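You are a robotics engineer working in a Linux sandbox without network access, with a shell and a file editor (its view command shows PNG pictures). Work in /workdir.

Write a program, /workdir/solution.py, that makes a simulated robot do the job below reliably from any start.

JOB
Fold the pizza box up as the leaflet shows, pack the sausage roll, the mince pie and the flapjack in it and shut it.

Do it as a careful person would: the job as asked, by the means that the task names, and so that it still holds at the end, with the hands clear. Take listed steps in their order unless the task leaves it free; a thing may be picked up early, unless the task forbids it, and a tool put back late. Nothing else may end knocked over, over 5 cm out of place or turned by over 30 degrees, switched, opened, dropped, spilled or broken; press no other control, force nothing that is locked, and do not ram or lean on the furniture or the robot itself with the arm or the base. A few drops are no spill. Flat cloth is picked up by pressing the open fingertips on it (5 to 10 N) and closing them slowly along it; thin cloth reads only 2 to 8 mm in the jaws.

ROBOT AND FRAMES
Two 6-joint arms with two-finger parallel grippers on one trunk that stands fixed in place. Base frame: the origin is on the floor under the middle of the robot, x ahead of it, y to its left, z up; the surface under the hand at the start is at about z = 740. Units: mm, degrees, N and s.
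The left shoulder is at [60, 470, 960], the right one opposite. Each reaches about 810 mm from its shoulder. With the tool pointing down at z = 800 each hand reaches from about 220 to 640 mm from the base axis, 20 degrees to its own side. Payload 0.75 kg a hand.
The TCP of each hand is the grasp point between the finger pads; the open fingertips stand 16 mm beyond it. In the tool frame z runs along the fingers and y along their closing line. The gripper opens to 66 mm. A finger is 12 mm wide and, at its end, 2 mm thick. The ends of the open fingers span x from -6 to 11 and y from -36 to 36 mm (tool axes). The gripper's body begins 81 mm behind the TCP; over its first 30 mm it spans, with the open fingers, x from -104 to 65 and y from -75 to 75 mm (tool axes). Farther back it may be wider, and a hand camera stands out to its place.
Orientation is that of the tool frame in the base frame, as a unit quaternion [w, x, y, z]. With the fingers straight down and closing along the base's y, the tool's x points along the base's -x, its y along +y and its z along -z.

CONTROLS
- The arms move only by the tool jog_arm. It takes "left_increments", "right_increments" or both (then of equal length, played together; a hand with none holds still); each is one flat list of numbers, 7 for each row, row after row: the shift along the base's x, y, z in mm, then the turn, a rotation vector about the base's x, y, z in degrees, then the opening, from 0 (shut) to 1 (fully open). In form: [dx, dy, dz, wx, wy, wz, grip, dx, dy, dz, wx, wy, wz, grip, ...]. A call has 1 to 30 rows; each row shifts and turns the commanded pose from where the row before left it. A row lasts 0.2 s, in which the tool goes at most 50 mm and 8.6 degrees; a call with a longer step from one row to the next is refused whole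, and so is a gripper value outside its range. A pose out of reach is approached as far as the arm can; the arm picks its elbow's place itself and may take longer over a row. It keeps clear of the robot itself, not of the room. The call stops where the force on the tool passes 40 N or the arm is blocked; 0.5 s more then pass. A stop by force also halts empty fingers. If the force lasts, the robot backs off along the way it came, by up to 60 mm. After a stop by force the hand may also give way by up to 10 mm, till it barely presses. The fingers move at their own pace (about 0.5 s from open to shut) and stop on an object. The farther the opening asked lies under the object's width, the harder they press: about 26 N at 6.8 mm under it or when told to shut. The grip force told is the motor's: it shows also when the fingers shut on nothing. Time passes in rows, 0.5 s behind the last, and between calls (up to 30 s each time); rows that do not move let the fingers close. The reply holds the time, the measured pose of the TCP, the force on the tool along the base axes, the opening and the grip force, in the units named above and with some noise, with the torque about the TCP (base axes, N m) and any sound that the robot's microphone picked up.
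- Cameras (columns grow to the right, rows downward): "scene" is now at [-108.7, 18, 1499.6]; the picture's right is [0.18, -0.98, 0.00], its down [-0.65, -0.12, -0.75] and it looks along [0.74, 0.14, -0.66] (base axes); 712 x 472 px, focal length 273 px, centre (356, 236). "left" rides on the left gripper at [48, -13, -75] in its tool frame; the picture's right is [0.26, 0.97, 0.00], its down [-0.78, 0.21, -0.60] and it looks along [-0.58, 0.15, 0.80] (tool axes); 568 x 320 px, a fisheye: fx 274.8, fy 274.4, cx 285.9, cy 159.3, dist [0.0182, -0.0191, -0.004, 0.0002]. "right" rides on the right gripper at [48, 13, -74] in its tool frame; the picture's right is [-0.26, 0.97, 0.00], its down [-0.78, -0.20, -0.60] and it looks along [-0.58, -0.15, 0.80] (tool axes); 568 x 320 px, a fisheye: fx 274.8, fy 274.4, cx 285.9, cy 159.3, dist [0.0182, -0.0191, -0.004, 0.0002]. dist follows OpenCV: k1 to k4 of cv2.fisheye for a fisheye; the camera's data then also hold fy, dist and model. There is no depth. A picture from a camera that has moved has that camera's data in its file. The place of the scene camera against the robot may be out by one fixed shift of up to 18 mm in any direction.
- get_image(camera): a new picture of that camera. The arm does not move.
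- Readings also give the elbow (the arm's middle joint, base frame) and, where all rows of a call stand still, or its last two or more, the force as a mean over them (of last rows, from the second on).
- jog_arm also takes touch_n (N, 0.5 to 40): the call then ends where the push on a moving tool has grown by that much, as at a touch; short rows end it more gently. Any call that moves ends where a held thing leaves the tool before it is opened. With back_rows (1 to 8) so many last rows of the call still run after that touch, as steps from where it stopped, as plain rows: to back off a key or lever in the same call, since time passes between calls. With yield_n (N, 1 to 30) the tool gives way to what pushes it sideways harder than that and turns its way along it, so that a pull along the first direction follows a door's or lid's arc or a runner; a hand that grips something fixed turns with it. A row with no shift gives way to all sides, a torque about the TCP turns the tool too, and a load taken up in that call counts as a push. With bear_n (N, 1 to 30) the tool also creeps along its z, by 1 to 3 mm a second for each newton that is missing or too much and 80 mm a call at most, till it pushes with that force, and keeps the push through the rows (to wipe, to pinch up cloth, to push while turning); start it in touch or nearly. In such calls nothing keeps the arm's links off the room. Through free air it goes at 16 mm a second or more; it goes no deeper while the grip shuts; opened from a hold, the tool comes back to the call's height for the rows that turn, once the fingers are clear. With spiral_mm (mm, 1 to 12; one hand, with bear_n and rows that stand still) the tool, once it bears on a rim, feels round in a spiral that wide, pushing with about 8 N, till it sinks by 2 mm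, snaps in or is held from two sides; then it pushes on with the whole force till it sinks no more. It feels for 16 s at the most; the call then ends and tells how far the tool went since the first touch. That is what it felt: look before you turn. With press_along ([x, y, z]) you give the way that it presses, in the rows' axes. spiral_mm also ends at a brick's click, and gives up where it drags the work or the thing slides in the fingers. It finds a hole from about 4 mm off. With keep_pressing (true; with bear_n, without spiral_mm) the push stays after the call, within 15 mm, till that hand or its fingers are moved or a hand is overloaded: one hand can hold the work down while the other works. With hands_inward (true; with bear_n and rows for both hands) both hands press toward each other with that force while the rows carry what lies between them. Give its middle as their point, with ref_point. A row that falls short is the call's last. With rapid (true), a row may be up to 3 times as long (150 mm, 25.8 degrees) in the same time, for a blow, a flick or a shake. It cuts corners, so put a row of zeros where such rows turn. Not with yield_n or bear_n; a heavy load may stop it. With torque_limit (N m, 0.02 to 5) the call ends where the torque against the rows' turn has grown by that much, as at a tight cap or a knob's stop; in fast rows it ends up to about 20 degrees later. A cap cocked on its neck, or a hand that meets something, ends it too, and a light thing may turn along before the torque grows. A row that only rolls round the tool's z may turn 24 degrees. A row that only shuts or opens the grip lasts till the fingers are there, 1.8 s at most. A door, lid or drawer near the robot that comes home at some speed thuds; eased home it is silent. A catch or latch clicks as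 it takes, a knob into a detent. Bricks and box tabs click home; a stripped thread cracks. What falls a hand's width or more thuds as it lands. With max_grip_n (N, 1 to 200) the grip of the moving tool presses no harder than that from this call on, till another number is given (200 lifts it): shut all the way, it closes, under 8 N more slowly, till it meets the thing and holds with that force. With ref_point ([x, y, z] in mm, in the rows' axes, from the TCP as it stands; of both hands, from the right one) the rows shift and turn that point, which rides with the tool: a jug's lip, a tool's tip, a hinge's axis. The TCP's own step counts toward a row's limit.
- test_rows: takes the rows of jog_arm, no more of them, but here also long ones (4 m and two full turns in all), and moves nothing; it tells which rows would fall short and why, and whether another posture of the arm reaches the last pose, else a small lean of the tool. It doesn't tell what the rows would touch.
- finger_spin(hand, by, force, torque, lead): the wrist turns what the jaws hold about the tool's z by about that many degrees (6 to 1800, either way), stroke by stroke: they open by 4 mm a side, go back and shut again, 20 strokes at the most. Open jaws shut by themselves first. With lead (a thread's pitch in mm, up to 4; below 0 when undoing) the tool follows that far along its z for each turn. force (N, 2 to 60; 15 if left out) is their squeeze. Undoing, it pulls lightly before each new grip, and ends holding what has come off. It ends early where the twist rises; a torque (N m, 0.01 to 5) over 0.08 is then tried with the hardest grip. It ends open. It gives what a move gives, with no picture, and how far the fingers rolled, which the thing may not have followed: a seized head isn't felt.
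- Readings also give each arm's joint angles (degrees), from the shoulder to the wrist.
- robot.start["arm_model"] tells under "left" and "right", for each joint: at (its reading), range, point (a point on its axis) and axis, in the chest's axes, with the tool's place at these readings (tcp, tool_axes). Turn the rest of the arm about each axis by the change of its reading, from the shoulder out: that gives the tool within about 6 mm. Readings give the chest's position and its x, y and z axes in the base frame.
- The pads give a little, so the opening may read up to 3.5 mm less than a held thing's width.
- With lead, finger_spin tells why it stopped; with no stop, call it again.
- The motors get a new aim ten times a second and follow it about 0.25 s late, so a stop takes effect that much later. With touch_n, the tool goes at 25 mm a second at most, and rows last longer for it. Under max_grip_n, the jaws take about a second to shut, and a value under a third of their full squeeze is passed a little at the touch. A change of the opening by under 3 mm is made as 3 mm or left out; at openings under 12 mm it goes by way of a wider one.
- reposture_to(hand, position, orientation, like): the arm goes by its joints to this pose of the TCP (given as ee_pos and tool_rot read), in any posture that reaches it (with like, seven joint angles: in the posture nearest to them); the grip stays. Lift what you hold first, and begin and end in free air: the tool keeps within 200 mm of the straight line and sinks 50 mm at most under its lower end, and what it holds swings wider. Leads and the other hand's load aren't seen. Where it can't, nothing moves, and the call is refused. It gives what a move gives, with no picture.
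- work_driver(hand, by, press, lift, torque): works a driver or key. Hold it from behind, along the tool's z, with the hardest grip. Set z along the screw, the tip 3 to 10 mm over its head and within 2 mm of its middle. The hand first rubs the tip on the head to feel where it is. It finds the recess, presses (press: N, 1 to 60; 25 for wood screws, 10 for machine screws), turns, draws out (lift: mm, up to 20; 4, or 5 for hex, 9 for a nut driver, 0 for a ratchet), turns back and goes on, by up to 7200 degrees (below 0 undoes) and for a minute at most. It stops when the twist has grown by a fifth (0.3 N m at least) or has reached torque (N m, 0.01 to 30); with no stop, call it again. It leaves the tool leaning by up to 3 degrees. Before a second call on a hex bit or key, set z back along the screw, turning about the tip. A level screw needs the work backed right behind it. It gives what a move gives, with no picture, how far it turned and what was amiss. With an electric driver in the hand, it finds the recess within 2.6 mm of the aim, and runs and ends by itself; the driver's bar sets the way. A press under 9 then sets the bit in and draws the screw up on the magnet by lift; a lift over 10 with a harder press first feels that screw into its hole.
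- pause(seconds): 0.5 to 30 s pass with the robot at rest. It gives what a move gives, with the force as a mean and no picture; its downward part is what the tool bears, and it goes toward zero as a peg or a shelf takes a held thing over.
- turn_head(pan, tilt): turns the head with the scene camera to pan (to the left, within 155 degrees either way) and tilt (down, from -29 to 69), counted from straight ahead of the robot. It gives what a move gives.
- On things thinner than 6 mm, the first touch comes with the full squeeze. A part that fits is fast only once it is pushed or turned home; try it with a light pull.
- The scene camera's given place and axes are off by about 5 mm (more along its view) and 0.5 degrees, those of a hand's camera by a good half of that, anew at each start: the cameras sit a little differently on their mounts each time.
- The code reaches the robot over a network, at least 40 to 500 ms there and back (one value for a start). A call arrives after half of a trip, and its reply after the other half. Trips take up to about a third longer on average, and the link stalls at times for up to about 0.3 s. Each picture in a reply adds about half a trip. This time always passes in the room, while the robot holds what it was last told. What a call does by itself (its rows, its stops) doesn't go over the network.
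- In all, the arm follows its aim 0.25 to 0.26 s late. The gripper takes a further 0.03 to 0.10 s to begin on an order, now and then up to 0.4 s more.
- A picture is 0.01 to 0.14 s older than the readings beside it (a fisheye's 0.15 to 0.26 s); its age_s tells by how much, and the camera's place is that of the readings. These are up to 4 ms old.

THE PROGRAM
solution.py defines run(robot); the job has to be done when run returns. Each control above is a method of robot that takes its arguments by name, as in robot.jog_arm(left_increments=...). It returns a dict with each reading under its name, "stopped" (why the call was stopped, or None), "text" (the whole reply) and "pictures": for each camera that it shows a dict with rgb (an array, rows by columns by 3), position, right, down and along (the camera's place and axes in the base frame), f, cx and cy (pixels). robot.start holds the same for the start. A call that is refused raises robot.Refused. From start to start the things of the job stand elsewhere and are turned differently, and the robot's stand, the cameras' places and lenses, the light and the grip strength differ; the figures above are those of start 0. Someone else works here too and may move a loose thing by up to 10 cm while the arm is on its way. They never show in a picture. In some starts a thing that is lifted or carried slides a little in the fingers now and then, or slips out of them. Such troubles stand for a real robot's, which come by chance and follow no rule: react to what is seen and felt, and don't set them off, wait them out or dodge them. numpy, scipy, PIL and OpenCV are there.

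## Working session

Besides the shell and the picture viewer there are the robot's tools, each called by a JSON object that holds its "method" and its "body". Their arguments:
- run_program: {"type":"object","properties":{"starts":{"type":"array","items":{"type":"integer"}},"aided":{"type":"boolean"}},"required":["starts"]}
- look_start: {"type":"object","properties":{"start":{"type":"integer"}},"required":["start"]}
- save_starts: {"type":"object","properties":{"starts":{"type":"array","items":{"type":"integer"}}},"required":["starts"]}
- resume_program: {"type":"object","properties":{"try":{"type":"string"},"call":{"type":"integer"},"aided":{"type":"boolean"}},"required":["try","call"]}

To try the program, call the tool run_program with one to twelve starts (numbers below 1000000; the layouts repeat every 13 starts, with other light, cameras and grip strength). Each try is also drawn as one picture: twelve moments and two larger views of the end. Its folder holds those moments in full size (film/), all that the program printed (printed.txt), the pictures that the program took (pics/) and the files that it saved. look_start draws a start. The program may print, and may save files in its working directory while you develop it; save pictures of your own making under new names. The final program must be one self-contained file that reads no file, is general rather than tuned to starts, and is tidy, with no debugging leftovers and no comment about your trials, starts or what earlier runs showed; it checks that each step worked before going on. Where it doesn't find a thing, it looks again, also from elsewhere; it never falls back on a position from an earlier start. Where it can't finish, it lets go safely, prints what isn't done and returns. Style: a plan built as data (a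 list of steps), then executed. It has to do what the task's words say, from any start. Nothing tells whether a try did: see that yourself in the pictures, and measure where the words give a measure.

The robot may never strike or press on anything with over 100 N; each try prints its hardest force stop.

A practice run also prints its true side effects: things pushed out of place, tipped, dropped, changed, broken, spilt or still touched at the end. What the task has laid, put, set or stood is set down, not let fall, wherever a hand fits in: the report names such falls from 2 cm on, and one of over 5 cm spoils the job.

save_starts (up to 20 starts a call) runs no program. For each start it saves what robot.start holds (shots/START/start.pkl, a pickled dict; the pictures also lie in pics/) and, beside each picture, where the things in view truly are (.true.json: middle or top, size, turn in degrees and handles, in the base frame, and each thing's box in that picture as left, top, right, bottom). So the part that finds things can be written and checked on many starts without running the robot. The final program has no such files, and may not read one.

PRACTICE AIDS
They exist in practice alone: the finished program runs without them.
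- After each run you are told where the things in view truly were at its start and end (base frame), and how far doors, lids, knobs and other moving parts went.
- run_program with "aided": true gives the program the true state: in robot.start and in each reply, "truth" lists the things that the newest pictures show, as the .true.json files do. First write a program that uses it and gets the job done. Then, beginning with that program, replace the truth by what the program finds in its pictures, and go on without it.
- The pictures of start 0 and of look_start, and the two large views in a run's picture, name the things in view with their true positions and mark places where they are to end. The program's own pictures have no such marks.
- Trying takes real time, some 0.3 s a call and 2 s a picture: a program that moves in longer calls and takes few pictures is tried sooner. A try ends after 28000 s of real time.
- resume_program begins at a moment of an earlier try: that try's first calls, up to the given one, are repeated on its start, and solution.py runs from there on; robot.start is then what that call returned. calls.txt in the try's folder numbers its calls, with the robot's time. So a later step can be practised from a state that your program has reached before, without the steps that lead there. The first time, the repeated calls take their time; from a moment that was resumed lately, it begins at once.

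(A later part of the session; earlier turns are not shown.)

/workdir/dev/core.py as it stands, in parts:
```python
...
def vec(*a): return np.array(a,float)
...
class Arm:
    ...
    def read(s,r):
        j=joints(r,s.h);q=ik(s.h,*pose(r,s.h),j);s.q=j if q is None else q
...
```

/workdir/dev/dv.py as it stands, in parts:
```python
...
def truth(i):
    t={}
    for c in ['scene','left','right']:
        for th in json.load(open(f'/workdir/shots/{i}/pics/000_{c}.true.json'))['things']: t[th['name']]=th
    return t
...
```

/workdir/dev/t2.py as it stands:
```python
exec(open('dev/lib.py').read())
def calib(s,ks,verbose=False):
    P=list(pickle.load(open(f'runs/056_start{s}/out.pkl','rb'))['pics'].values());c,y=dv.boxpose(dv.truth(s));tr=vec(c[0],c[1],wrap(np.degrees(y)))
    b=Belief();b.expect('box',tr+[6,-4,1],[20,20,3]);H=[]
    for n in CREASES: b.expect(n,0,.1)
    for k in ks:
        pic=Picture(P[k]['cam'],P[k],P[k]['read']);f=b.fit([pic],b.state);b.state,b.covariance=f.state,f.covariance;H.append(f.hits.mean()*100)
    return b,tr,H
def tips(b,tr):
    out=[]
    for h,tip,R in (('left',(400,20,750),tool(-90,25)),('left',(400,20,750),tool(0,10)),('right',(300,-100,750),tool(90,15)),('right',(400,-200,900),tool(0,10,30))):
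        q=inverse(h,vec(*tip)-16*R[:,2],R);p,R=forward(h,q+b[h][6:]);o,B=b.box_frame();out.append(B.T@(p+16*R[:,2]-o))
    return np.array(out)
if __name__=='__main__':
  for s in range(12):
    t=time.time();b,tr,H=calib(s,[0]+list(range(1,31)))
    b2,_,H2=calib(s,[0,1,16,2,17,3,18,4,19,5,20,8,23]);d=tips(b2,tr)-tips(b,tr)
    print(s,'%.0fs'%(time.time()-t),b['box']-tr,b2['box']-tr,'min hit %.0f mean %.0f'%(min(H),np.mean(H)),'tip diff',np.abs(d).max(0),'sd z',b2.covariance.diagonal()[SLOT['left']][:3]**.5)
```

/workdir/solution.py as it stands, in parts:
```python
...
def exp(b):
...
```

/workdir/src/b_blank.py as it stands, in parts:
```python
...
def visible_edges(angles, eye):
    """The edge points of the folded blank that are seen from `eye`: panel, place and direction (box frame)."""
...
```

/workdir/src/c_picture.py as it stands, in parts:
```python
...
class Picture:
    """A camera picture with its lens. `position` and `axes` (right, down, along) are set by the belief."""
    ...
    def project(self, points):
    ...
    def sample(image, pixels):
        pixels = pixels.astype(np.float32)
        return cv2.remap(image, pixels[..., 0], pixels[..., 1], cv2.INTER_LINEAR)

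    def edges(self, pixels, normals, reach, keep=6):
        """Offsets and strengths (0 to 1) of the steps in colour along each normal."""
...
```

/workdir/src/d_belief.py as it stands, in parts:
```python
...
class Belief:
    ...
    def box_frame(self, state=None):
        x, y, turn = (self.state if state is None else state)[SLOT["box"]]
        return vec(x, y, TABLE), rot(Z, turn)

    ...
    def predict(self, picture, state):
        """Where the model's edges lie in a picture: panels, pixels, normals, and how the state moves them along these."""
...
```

```bash
cd /workdir; cat > dev/t4.py <<'E'
exec(open('dev/lib.py').read())
from scipy.optimize import least_squares
import t2
for s in range(12):
    P=list(pickle.load(open(f'runs/056_start{s}/out.pkl','rb'))['pics'].values())
    b,tr,H=t2.calib(s,[0]+[k+j for k in range(1,16) for j in (0,15)]);out=[]
    for h,ks in (('left',range(1,16)),('right',range(16,31))):
        rows=[];ys=[]
        for k in ks:
            pic=Picture(h,P[k],P[k]['read']);pan,px,n,J=b.predict(pic,b.state);use=pic.sample(pic.clear,px[:,None])[:,0]>.99
            off,st=pic.edges(px[use],n[use],3);j=np.argmax(st*np.exp(-off**2/2),1);r=np.arange(len(j));ok=(st[r,j]>.3)&(np.abs(off[r,j])<1.5)
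            o,B=b.box_frame();_,pts,al=visible_edges(dict(zip(CREASES,b.state[BENDS])),B.T@(pic.position-o));pts=o+pts@B.T
            sl=np.stack([((pic.project(pts+.01*e)-px)*n).sum(1)*100 for e in (X,Y,Z)],1)
            Jb=-np.c_[sl,np.radians(np.cross(pts-vec(0,0,960),sl))]
            rows.append(np.c_[J[:,SLOT[h]],Jb][use][ok]);ys.append(off[r,j][ok])
        G=np.vstack(rows)*.6;y=np.concatenate(ys)*.6;sig=np.r_[ARM_ERRORS,8,8,8,.7,.7,.3];x0=np.r_[b[h],np.zeros(6)]
        Hh=G.T@G+np.diag(sig**-2.);dx=np.linalg.solve(Hh,G.T@y-x0/sig**2);sd=np.sqrt(np.diag(np.linalg.inv(Hh)))
        out.append('%s gain %.0f rms %.2f'%(dx[12:],y@y-((y-G@dx)**2).sum(),y.std()/.6))
    print(s,b['box']-tr,*out)
print(sd)
E
python dev/t4.py
```

```text
0 [-7.36  0.84  0.04] [-1.2  -0.99 -3.45  0.31 -0.01 -0.1 ] gain 27 rms 0.56 [-0.51  0.84 -0.14 -0.13  0.02  0.02] gain 7 rms 0.51
1 [-6.25 -3.65 -0.41] [-0.67 -0.79 -1.83 -0.05 -0.25  0.05] gain 13 rms 0.62 [ 0.33  0.17  0.25 -0.01  0.09 -0.07] gain 3 rms 0.48
2 [-5.88 -0.03 -0.18] [-1.59  0.23 -0.11 -0.11 -0.28 -0.06] gain 8 rms 0.51 [ 1.15 -1.19  1.6   0.18  0.06 -0.09] gain 22 rms 0.54
3 [0.11 1.52 0.37] [ 0.38 -0.15 -0.15  0.01  0.28 -0.01] gain 32 rms 0.53 [ 0.58  0.28  0.16 -0.12  0.4  -0.02] gain 27 rms 0.49
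4 [-8.4   1.36 -0.24] [-1.7   0.01 -0.24 -0.01 -0.22 -0.13] gain 9 rms 0.51 [ 0.53  0.51  1.9   0.11 -0.26 -0.14] gain 18 rms 0.53
5 [ 6.7  -0.5   0.13] [0.81 0.28 1.87 0.07 0.28 0.01] gain 24 rms 0.53 [-0.55  0.43  0.08 -0.16  0.19  0.09] gain 12 rms 0.64
6 [2.56 2.43 0.37] [-0.6   0.06  0.96 -0.16 -0.13 -0.01] gain 4 rms 0.54 [ 1.07 -0.65  0.26 -0.06  0.56 -0.05] gain 61 rms 0.66
7 [ 1.55 -3.01 -0.58] [ 2.18  2.76  0.4  -0.04  0.34  0.02] gain 73 rms 0.60 [ 1.79 -1.15 -0.15  0.05 -0.14 -0.12] gain 24 rms 0.60
8 [-4.98 -0.56 -0.4 ] [-1.08 -0.6   0.08  0.07 -0.   -0.07] gain 3 rms 0.47 [-0.47  1.54 -2.56 -0.36  0.08 -0.01] gain 20 rms 0.45
9 [11.54  3.27  0.42] [ 2.13  1.72  2.19 -0.11  0.28  0.06] gain 40 rms 0.52 [ 0.09 -1.23  1.75  0.3  -0.49 -0.04] gain 34 rms 0.54
10 [ 7.15 -0.35 -0.21] [-0.61 -0.26  0.82 -0.09  0.09 -0.07] gain 12 rms 0.56 [ 0.39  0.2   0.27 -0.06  0.42 -0.03] gain 43 rms 0.55
11 [ 2.43  1.48 -0.16] [-0.92  1.47  0.01 -0.16 -0.25 -0.07] gain 13 rms 0.49 [ 1.27 -0.53  0.21  0.01  0.07 -0.1 ] gain 6 rms 0.48
[0.25 0.29 0.42 0.04 0.05 0.2  0.28 0.12 0.08 0.02 0.06 0.21 2.27 0.55 0.81 0.08 0.09 0.27]
```

```bash
cd /workdir; python - <<'E'
exec(open('dev/lib.py').read())
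for s in (0,4,9):
    o=pickle.load(open(f'runs/056_start{s}/out.pkl','rb'));P=list(o['pics'].values())
    print(dv.truth(s)['pizza box']['centre'],P[0]['truth'].get('pizza box',{}).get('centre'),P[-1]['truth'].get('pizza box',{}).get('centre'),P[3]['read']['chest position'],P[3]['read']['chest axes'])
print(o['log'][5]['r']['text'])
print([k for k in o['log'][5]['r']])
for e in o['log']:
    if e['name']=='jog_arm': print(e['r']['text'][:200]);break
o=pickle.load(open(f'runs/034_start4/out.pkl','rb'))
for e in o['log']:
    if 'click' in e['r']['text']: print([l for l in e['r']['text'].split('\n') if 'click' in l],[k for k in e['r'] if 'left_' not in k and 'right_' not in k]);break
E
```

```text
[434.0, -53.0, 742.0] [434.0, -53.0, 742.0] [434.0, -53.0, 742.0] [0.1, -0.2, 960.0] [[1.0, 0.0, 0.0], [0.0, 1.0, 0.0], [0.0, 0.0, 1.0]]
[397.0, -62.0, 742.0] [397.0, -62.0, 742.0] [397.0, -62.0, 742.0] [-0.1, 0.1, 959.8] [[1.0, 0.0, 0.0], [0.0, 1.0, 0.0], [0.0, 0.0, 1.0]]
[412.0, -22.0, 742.0] [412.0, -22.0, 742.0] [412.0, -22.0, 742.0] [0.0, -0.0, 960.1] [[1.0, 0.0, 0.0], [0.0, 1.0, 0.0], [0.0, 0.0, 1.0]]
taken
['stopped', 'text', 'taken', 'truth']
t: 25.1
left_ee_pos: [334.5, 33.4, 858.6]
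left_tool_rot: [0.081, 0.0, 0.997, 0.007]
left_force: [-4.1, 6.2, 1.2]
left_mean force: [-4.1, 7.39, 0.76]
left_ft_torque: [0.02, -0.05, 0.0]
left_width: 0.0

['heard: click, click'] ['stopped', 'text', 't', "left joints allow a turn about the tool's z of", 'chest position', 'chest axes', 'head pan, tilt', 'heard', 'truth']
```

```bash
cd /workdir; for r in 027 028 032 034 043 047 055; do echo "== $r"; awk '/^def exp/{p=1} p' runs/${r}_start4/solution.py | tail -14; done; grep -h "^level" runs/02*/printed.txt | tail -4
```

```text
== 027
def exp(b):
    home(b)
    drag(b,'left',-10,40,tool(-75,35),(15,-38));b.go(left=P((10,140,100)))
    side(b,-1,6);side(b,1,1);b.pic('scene');print('MARK',b.n,b.c,b.th)
== 028
def exp(b):
    home(b)
    drag(b,'left',-10,40,tool(-75,35),(13,-38));b.go(left=P((10,140,100)))
    for _ in range(3):
        if b.now('right side')<8: crack(b,'right',(-126.4,-45,0),-X,tool(90,10))
    sweep(b,'right',(-81.4,-45,0),-X,tool(90,15,-18),45,'left',(20,55,6),tool(-80,40),150,3)
    print('MARK',b.n)
    tilt(b,'right',(-82,-45,20),tool(90,15),'left',(81,55,5),tool(-70,30),(81.4,0,0),X,50)
    print('MARK',b.n)
    if b.now('left side')>8:
        sweep(b,'right',(81.4,-45,0),X,tool(90,25,18),45,'left',(-20,55,6),tool(-80,40),150,3)
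    b.pic('scene');print('MARK',b.n,b.c,b.th)
== 032
def exp(b):
    b.sync('right',(-20,-150,150),tool(80,20));b.sync('left',(0,150,150),tool(-80,30));b.refresh()
    drag(b,'left',0,20,tool(-80,35),(-32,35));b.go(left=P((0,150,120)))
    hold(b,'right',0,-45)
    ear(b,-1,1,1);ear(b,1,1,1);unhold(b);b.refresh()
    print('MARK',b.n,b.c,b.th)
    front1(b);print('MARK',b.n)
    front2(b);unhold(b);b.pic('left');b.pic('right')
    print('MARK',b.n,b.c,b.th)
== 034
def exp(b):
    b.sync('right',(-20,-150,150),tool(80,20));b.sync('left',(0,150,150),tool(0,10));b.refresh()
    hold(b,'right',0,-30)
    front2(b,50,81);unhold(b);b.pic('left');b.pic('right')
    print('MARK',b.n,b.c,b.th)
== 043
def exp(b):
    b.sync('right',(-20,-200,150),tool(80,20));b.sync('left',(0,100,150),tool(0,10));b.refresh()
    grip_front(b);carry(b,(385,27));free_front(b);b.refresh()
    for s in (-1,1): hold_in(b,-s*35,25);ear(b,s,-1,1,130);b.go(right=P((0,-230,150),tool(70,20)));unhold(b)
    b.go(right=P((0,-260,150),tool(0,10)));b.refresh();grip_front(b);b.refresh()
    raise_lid(b);b.refresh();bw,psi=lid_state(b)
    print('MARK',b.n,b.c,b.th,bw,psi)
    if bw<15: return
    wall_up(b);b.pic('scene');b.refresh()
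    wing(b,1);wing(b,-1);flap(b);b.pic('scene');b.refresh()
    b.go(right=P((0,-330,260),tool(45,20)));carry(b,(385,-5),-40)
    print('MARK',b.n,b.c,b.th)
    close_lid(b)
    print('MARK',b.n,b.c,b.th)
== 047
def exp(b):
    restart(b);grip_front(b);b.refresh()
    lid_stroke(b,28)
    wing(b,1);wing(b,-1);flap(b);b.refresh()
    b.go(right=jp(b,'right',P((0,-400,300),tool(60,30),66)));free_front(b);b.refresh()
    print('MARK',b.n,b.c,b.th,lid_state(b))
    pack(b,'sausage roll',38,(30,-32));pack(b,'flapjack',36,(-30,-32));pack(b,'mince pie',55,(0,36),5)
    b.go(left=jp(b,'left',P(FRONT+90*Z,RF,40)));b.pic('left');b.refresh();grip_front(b);b.refresh()
    carry(b,(345,-22));b.refresh()
    print('MARK',b.n,b.c,b.th,lid_state(b))
    close_lid(b)
== 055
def exp(b):
    regrip(b);carry(b,(385,27),0);b.refresh();flap_pinch(b)
    carry(b,(365,-32),-10);b.refresh();shut(b,close_wings(b))
level -2.3999999999999995 [-0.5 -0.3 -0.3  1.7]
level 0.40000000000000036 [-1.  -0.3 -0.2 -0.3 -0.2 -0.1  0.   1.1]
level 0.40000000000000036 [-0.4 -0.3 -0.1 -0.2 -0.2 -0.   0.4  1.1]
level -2.3999999999999995 [-1.3 -0.8 -0.7  1.1]
```

```bash
cd /workdir; for r in 027 028 032 034; do echo "== $r"; cut -c1-150 runs/${r}_start4/printed.txt | head -34; done
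```

```text
== 027
level -2.3999999999999995 [-1.3 -0.8 -0.8  0.9]
#11 pinch r [-96.9 -46.4   2.5] e [-1.5 -1.4 -1. ] F [-4 -4 24] w 58.2 15.8 box -1,0,1 +0° t0 
#12 roll r [-91.8 -49.7  18.1] e [-2.6 -4.7 -2.1] F [-10 -11  29] w 51.0 10.2 box -1,0,1 +0° t0 rs=43
box 8,4,2 -1° t0 rs=16
dz -0.8663945414601439
#16 under r [-86.1 -45.3  14.6] e [-5.1 -0.3 -2.1] F [-6 -6  3] w 66.0 0.6 box 0,0,1 +0° t0 rs=16
#17 crease l [18.7 52.8  5.9] e [-1.3 -2.2 -0.1] F [-3  5 21] w 19.8 1.0 box 2,-1,1 +1° t0 rbe=-8 rfe=-8 rs=140
#17 crease r [-23.  -46.2  32.2] e [ 2.  -1.2  3.7] F [-10  -7  18] w 66.0 0.5 box 2,-1,1 +1° t0 rbe=-8 rfe=-8 rs=140
box 2,-1,1 +2° t0 rbe=-26 rfe=-26 rs=145
box 3,-1,1 +2° t0 rbe=-26 rfe=-26 rs=146
box 3,-1,1 +2° t0 rbe=-26 rfe=-26 rs=146
box 3,-1,1 +2° t0 rbe=-26 rfe=-26 rs=146
box 4,-1,1 +2° t0 rbe=-26 rfe=-27 rs=145
box 4,-1,1 +2° t0 rbe=-26 rfe=-27 rs=145
   back box 3,0,2 +2° t0 rbe=-12 rfe=-12 rs=87
level -2.3999999999999995 [-0.5 -0.3 -0.3  1.7]
#30 pinch r [ 96.8 -50.3   3.8] e [ 1.4 -5.3 -1.2] F [5 3 9] w 50.1 7.0 box -4,0,1 -0° t0 rfe=-12 rs=87
#31 roll r [ 82.6 -45.9  18.7] e [-3.4 -0.9 -0.7] F [7 3 9] w 38.4 0.0 box -16,-5,1 -2° t0 ls=1 rfe=-12 rs=87
  #32 right hand out of reach, approached as far as the arm can: row 5 (row 5: the arm can't take that pose from this posture; short by 23.0 mm and 4.
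box -22,-7,1 -2° t0 ls=1 rfe=-12 rs=87
level 0.40000000000000036 [-1.  -0.3 -0.2 -0.3 -0.2 -0.1  0.   1.1]
#42 pinch r [ 90.  -44.3   3.1] e [-5.4  0.7 -1.9] F [ 3  2 12] w 40.8 4.1 box 1,3,1 +0° t0 lbe=1 rfe=-12 rs=87
  #43 right hand out of reach, approached as far as the arm can: row 7 (row 7: joint 6 at its end (1 is at the shoulder); short by 4.0 mm and 6.0 degr
#43 roll r [ 81.1 -38.7  17.2] e [0. 0. 0.] F [4 0 8] w 38.1 0.1 box -6,-0,1 +0° t0 lbe=1 rbe=-12 rfe=-12 rs=87
  JOINT LIMIT right [  36.1   34.5  109.9  114.     6.5 -175.6]
  JOINT LIMIT right [  36.1   34.9  110.2  114.     6.3 -175.6]
  JOINT LIMIT right [  36.1   34.5  109.9  114.     6.5 -175.6]
  JOINT LIMIT right [  36.1   34.1  109.7  114.1    6.7 -175.6]
box -23,3,2 +0° t0 lbe=1 rfe=-12 rs=86
  #45 stopped in row 8 (right hand): the force on the tool passed its limit at 40 N (the readings are from after the stop); the commanded pose is now 
level 0.40000000000000036 [-0.4 -0.3 -0.1 -0.2 -0.2 -0.   0.4  1.1]
#54 pinch r [ 87.5 -38.7   1. ] e [-7.9  6.3 -4.1] F [-4 -1 24] w 42.3 5.2 box 3,3,1 -0° t0 lbe=1 rbe=-12 rfe=-12 rs=86
  #55 right hand out of reach, approached as far as the arm can: row 6 (row 6: the arm can't take that pose from this posture; short by 13.0 mm and 4.
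#55 roll r [ 79.1 -38.   13.2] e [0. 0. 0.] F [3 2 8] w 39.3 0.1 box -2,-4,1 -1° t0 lbe=1 rbe=-12 rfe=-12 rs=86
== 028
level -2.3999999999999995 [-1.3 -0.8 -0.7  1.1]
#11 pinch r [-96.5 -46.5   2.4] e [-1.1 -1.5 -1.1] F [-5 -3 23] w 57.6 15.6 box -1,-0,1 +0° t0 
#12 roll r [-93.8 -48.8  17.2] e [-4.8 -3.8 -2.8] F [-8 -7 26] w 46.8 9.7 box 1,0,1 -0° t0 rs=40
box 13,4,2 -1° t0 rs=17
#16 under r [-86.7 -45.6  14.9] e [-5.7 -0.6 -1.8] F [-7 -5  5] w 66.0 0.2 box 0,0,1 +0° t0 rs=17
#17 crease l [19.1 52.5  6. ] e [-0.9 -2.5 -0. ] F [ 0  3 20] w 19.8 0.5 box 2,-1,1 +1° t0 rbe=-8 rfe=-8 rs=140
#17 crease r [-21.8 -47.2  32.2] e [ 3.3 -2.2  3.8] F [-7 -6 17] w 66.0 0.0 box 2,-1,1 +1° t0 rbe=-8 rfe=-8 rs=140
box 3,-1,1 +2° t0 rbe=-25 rfe=-25 rs=145
   back box 3,0,2 +2° t0 rbe=-11 rfe=-11 rs=86
MARK 21
#24 grip r [-80.6 -47.1  19.2] e [ 1.4 -2.1 -0.8] F [-1 -1  2] w 1.8 32.8 box 0,0,2 +0° t0 rbe=-11 rfe=-11 rs=89
#25 tilt r [-13.1 -49.5 131.6] e [-3.6 -4.5 -7. ] F [-22 -12  -5] w 1.8 33.1 box 31,6,63 -0° t43 bw=5 fw=5 ls=43 rbe=-11 rfe=-11 rs=97
   back box 3,4,2 -0° t0 fw=1 lfe=1 ls=14 rbe=-11 rfe=-11 rs=86
MARK 27
#30 under r [ 89.  -48.6  23.7] e [ 7.9 -3.6  6.1] F [19  8 -4] w 66.0 0.4 box -1,-1,1 -1° t0 fw=1 lfe=1 llw=1 ls=22 rbe=-11 rfe=-11 rs=86
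#31 crease l [-22.4  50.9   5.6] e [-2.4 -4.1 -0.4] F [-6  1 20] w 19.8 1.3 box -3,-2,1 -2° t0 ls=135 rbe=-11 rfe=-11 rs=86
#31 crease r [ 27.2 -44.7  35.3] e [2.1 0.3 6.8] F [11  5  5] w 66.0 0.0 box -3,-2,1 -2° t0 ls=135 rbe=-11 rfe=-11 rs=86
box -3,-2,1 -3° t0 lbe=-2 lfe=-2 ls=135 rbe=-11 rfe=-11 rs=86
   back box -4,-2,2 -3° t0 lbe=-1 lfe=-1 llw=1 ls=80 rbe=-11 rfe=-11 rs=86
MARK 36 [427. -94. 740.] -2.9312026130558735
== 032
#7 ear l [-25.7  65.6  15.2] e [-1.7 -0.7  1. ] F [-5  7  4] w 39.9 0.1 box 1,1,1 +0° t0 lbe=-1 lfe=-1 ls=80 rbe=-11 rfe=137 rs=83
#9 tap l [-58.3  70.1  35.4] e [2.6 1.9 1.2] F [-6  6  3] w 40.2 0.9 box 2,1,1 +0° t0 lbe=-1 lfe=-1 ls=80 rbe=-11 rfe=78 rs=92
#10 off l [-81.7  88.   74.5] e [ 1.3 -0.2  0.3] F [ 5 -7 -5] w 39.9 0.0 box 2,1,1 +0° t0 lbe=-1 ls=80 rbe=-11 rfe=69 rs=85
#11 ear l [24.5 66.  15.9] e [ 0.4 -0.3  1.7] F [-9  8  2] w 39.9 0.0 box 2,1,1 +0° t0 lbe=-1 lfe=118 ls=79 rbe=-11 rfe=69 rs=85
#13 tap l [64.7 70.4 34.1] e [ 3.7  2.2 -0.1] F [ 19 -10  -7] w 40.8 2.8 box 1,2,1 +1° t0 lbe=-1 lfe=70 ls=92 rbe=-11 rfe=69 rs=85
#14 off l [84.9 89.3 76.5] e [1.9 1.1 2.3] F [13 -9 -4] w 39.9 0.0 box 1,2,1 +1° t0 lbe=-1 lfe=70 ls=81 rbe=-11 rfe=69 rs=85
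MARK 15 [401. -57. 740.] -0.2864693488417416
#18 grip r [-81.9 -45.6  19.5] e [ 0.1 -0.6 -0.5] F [0 0 2] w 1.8 33.3 box -1,-0,2 +0° t0 lfe=70 ls=80 rbe=-11 rfe=71 rs=89
#19 tilt r [-80.4  -9.5 104.6] e [ 1.6 -7.2  4.3] F [-10 -20   8] w 1.8 33.2 box -1,19,56 +0° t39 bw=-2 fw=39 lbe=-1 lfe=72 ls=78 rbe=-11 rfe=95 rs=91
   back box -1,-0,2 +0° t0 fw=9 lbe=-1 lfe=71 ls=78 rbe=-11 rfe=82 rs=87
#23 under l [ -1.2 142.2  17.5] e [-1.2  3.3 -1. ] F [-7  9  3] w 66.0 1.0 box 0,0,1 +0° t0 fw=9 lbe=-1 lfe=71 ls=78 rbe=-11 rfe=82 rs=87
#24 up l [ 0.5 48.4 94.8] e [ 0.5 -1.8  3.2] F [-6 10  2] w 66.0 0.7 box 0,0,1 +0° t0 fw=88 iw=6 lbe=-1 lfe=89 ls=74 rbe=-11 rfe=89 rs=84 wt=8
#25 off l [ -0.2 124.6 128.2] e [-0.2  0.1  0.6] F [ 1 -1 -6] w 65.7 0.0 box 0,0,1 +0° t0 fw=41 iw=1 lbe=-1 lfe=72 ls=74 rbe=-11 rfe=84 rs=84 wt=1
MARK 25
#26 90 l [  0.3 112.6  73.8] e [ 0.3 -1.7  2.9] F [-6  7  3] w 49.8 0.0 box 1,0,1 +0° t0 fw=83 iw=4 lbe=-1 lfe=87 ls=73 rbe=-11 rfe=88 rs=84 wt=4
#27 c45 l [-1.3 86.1 66.1] e [-1.3 -2.6  2.5] F [-3  7  8] w 49.8 0.5 box 1,0,1 +0° t0 fw=92 iw=13 lbe=-1 lfe=97 ls=74 rbe=-11 rfe=107 rs=83 wt=20
#28 c90 l [-2.3 71.8 44.8] e [-2.3 -2.9  0.8] F [-4  3  8] w 46.5 2.3 box 1,0,1 +0° t0 fw=91 iw=13 lbe=-1 lfe=106 ls=83 rbe=-11 rfe=98 rs=84 wt=66
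#30 c130 l [-1.3 74.5 35.3] e [-1.3 -0.1  2. ] F [-8  9  7] w 34.2 0.1 box 1,0,1 +0° t0 fw=87 iw=28 lbe=-1 lfe=89 ls=90 rbe=-11 rfe=89 rs=90 wt=93
#31 pinch l [-0.3 78.5 34.6] e [-0.3 -4.8 12.6] F [ 4 -6  3] w 13.2 33.4 box 1,0,1 -0° t0 fw=90 iw=59 lbe=-1 lfe=90 ls=90 rbe=-11 rfe=90 rs=90 wt=97
#33 off l [  0.8  89.9 110.8] e [ 0.8 -0.1  0.8] F [ 1 -2 -5] w 44.1 0.0 box 1,0,1 -0° t0 fw=50 iw=29 lbe=-1 lfe=79 ls=80 rbe=-11 rfe=84 rs=87 wt=52
MARK 36 [400. -57. 740.] -0.2864693488417416
== 034
#4 90 l [-2.6 78.1 45. ] e [-2.6  1.1 -2.3] F [-6  7  3] w 50.1 0.0 box 1,1,1 +0° t0 fw=78 iw=30 lbe=-1 lfe=98 ls=79 rbe=-11 rfe=88 rs=85 wt=60
#5 c90 l [-2.9 73.5 40.6] e [-2.9 -0.6 -2.7] F [-2  2  8] w 46.2 1.4 box 1,1,1 +0° t0 fw=80 iw=36 lbe=-1 lfe=102 ls=82 rbe=-11 rfe=88 rs=85 wt=60
#6 c130 l [-3.1 75.2 28.9] e [-3.1  0.1 -2.9] F [-6  7  6] w 37.8 0.8 box 1,1,1 +0° t0 fw=82 iw=57 lbe=-1 lfe=89 ls=90 rbe=-11 rfe=89 rs=90 wt=72
#7 low l [-4.9 76.2  8. ] e [-4.9 -1.8 -6. ] F [ 3 -5  3] w 26.7 0.4 box 1,1,1 +0° t0 fw=89 iw=60 lbe=-1 lfe=90 ls=90 rbe=-11 rfe=90 rs=90 wt=97
#8 pinch l [-4.8 78.5  8.2] e [-4.8 -1.5 -3.8] F [ 1 -4  6] w 16.8 22.4 box 1,1,1 +0° t0 fw=90 iw=90 lbe=-1 lfe=90 ls=89 rbe=-11 rfe=90 rs=89 wt=77
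#9 wait l [-3.4 82.4  7.7] e [-3.4  2.4 -4.3] F [-5  6  5] w 8.4 18.0 box 2,0,1 +0° t0 fw=90 iw=108 lbe=-1 lfe=90 ls=88 rbe=-11 rfe=90 rs=88 wt=72
#10 roll-5 l [-2.9 81.5  8.1] e [-2.9  1.5 -3.9] F [  6 -11  -6] w 9.0 20.0 box 2,0,1 +0° t0 fw=90 iw=108 lbe=-1 lfe=90 ls=88 rbe=-11 rfe=90 rs=88 wt=
#11 roll-10 l [-2.5 79.9  9. ] e [-2.5 -0.1 -3. ] F [ 10 -13  -8] w 10.8 33.0 box 2,0,1 +0° t0 fw=90 iw=109 lbe=-1 lfe=90 ls=88 rbe=-11 rfe=90 rs=88 w
#12 roll-15 l [-2.5 78.5  9.1] e [-2.5 -1.5 -2.9] F [  9 -12  -7] w 13.2 33.7 box 2,0,1 +0° t0 fw=90 iw=109 lbe=-1 lfe=90 ls=88 rbe=-11 rfe=90 rs=88 w
  #13 heard: click, click
#13 roll0 l [-3.9 83.1  8.4] e [-3.9  3.1 -3.6] F [-11  16   3] w 8.4 30.8 box 2,1,1 +0° t0 fw=90 iw=100 lbe=-1 lfe=90 ls=89 rbe=-11 rfe=90 rs=89 wt=8
#14 roll8 l [-2.1 84.5  7.7] e [-2.1  4.5 -4.3] F [-12  18   1] w 9.3 33.1 box 3,0,2 -0° t0 fw=91 iw=100 lbe=-1 lfe=90 ls=89 rbe=-11 rfe=90 rs=89 wt=8
#15 roll0 l [-0.5 82.8  8.2] e [-0.5  2.8 -3.8] F [  9 -11  -7] w 8.4 31.3 box 4,0,1 -1° t0 fw=90 iw=100 lbe=-1 lfe=90 ls=89 rbe=-11 rfe=90 rs=89 wt=8
#17 off l [ -0.3  83.5 110.1] e [-0.3 -1.5  0.1] F [ 1 -1 -5] w 44.4 0.0 box 4,0,1 -1° t0 fw=89 iw=99 lbe=-1 lfe=90 ls=89 rbe=-11 rfe=90 rs=89 wt=80
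MARK 20 [401. -57. 740.] -0.7864693488417416
```

```bash
cd /workdir; python - <<'E'
import pickle,glob,re
seen=set()
for r in sorted(glob.glob('runs/0[0-5]*_start4')):
    try: o=pickle.load(open(r+'/out.pkl','rb'))
    except Exception as e: continue
    if 'log' not in o: continue
    for e in o['log']:
        for l in e['r'].get('text','').split('\n'):
            if l.startswith(('t:','left_','right_','chest','head pan','left joints allow','right joints allow')) or not l.strip(): continue
            k=re.sub(r'[-\d.]+|left|right','',l)[:70]
            if k not in seen: seen.add(k);print(r[5:8],repr(e['r'].get('stopped')),'|',l[:330])
E
```

```text
004 None | taken
005 "stopped in row 9 (right hand): the force on the tool changed by as much as was asked; the commanded pose now lies on the row's line, as far along as the tool got" | stopped in row 9 (right hand): the force on the tool changed by as much as was asked; the commanded pose now lies on the row's line, as far along as the tool got
006 None | right hand out of reach, approached as far as the arm can: row 8 (row 8: the arm would meet the robot's body; short by 4.0 mm and 0.0 degrees)
008 'stopped in row 4 (right hand): the force on the tool passed its limit at 48 N (the readings are from after the stop); the commanded pose is now the measured one' | stops so far: 1, the hardest at 48 N
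008 'stopped in row 4 (right hand): the force on the tool passed its limit at 48 N (the readings are from after the stop); the commanded pose is now the measured one' | stopped in row 4 (right hand): the force on the tool passed its limit at 48 N (the readings are from after the stop); the commanded pose is now the measured one
027 None | right hand out of reach, approached as far as the arm can: row 7 (row 7: joint 6 at its end (1 is at the shoulder); short by 4.0 mm and 6.0 degrees)
034 None | heard: click, click
046 'stopped in row 4 (left hand): the held thing left the tool; the commanded pose is now the measured one' | stopped in row 4 (left hand): the held thing left the tool; the commanded pose is now the measured one
```

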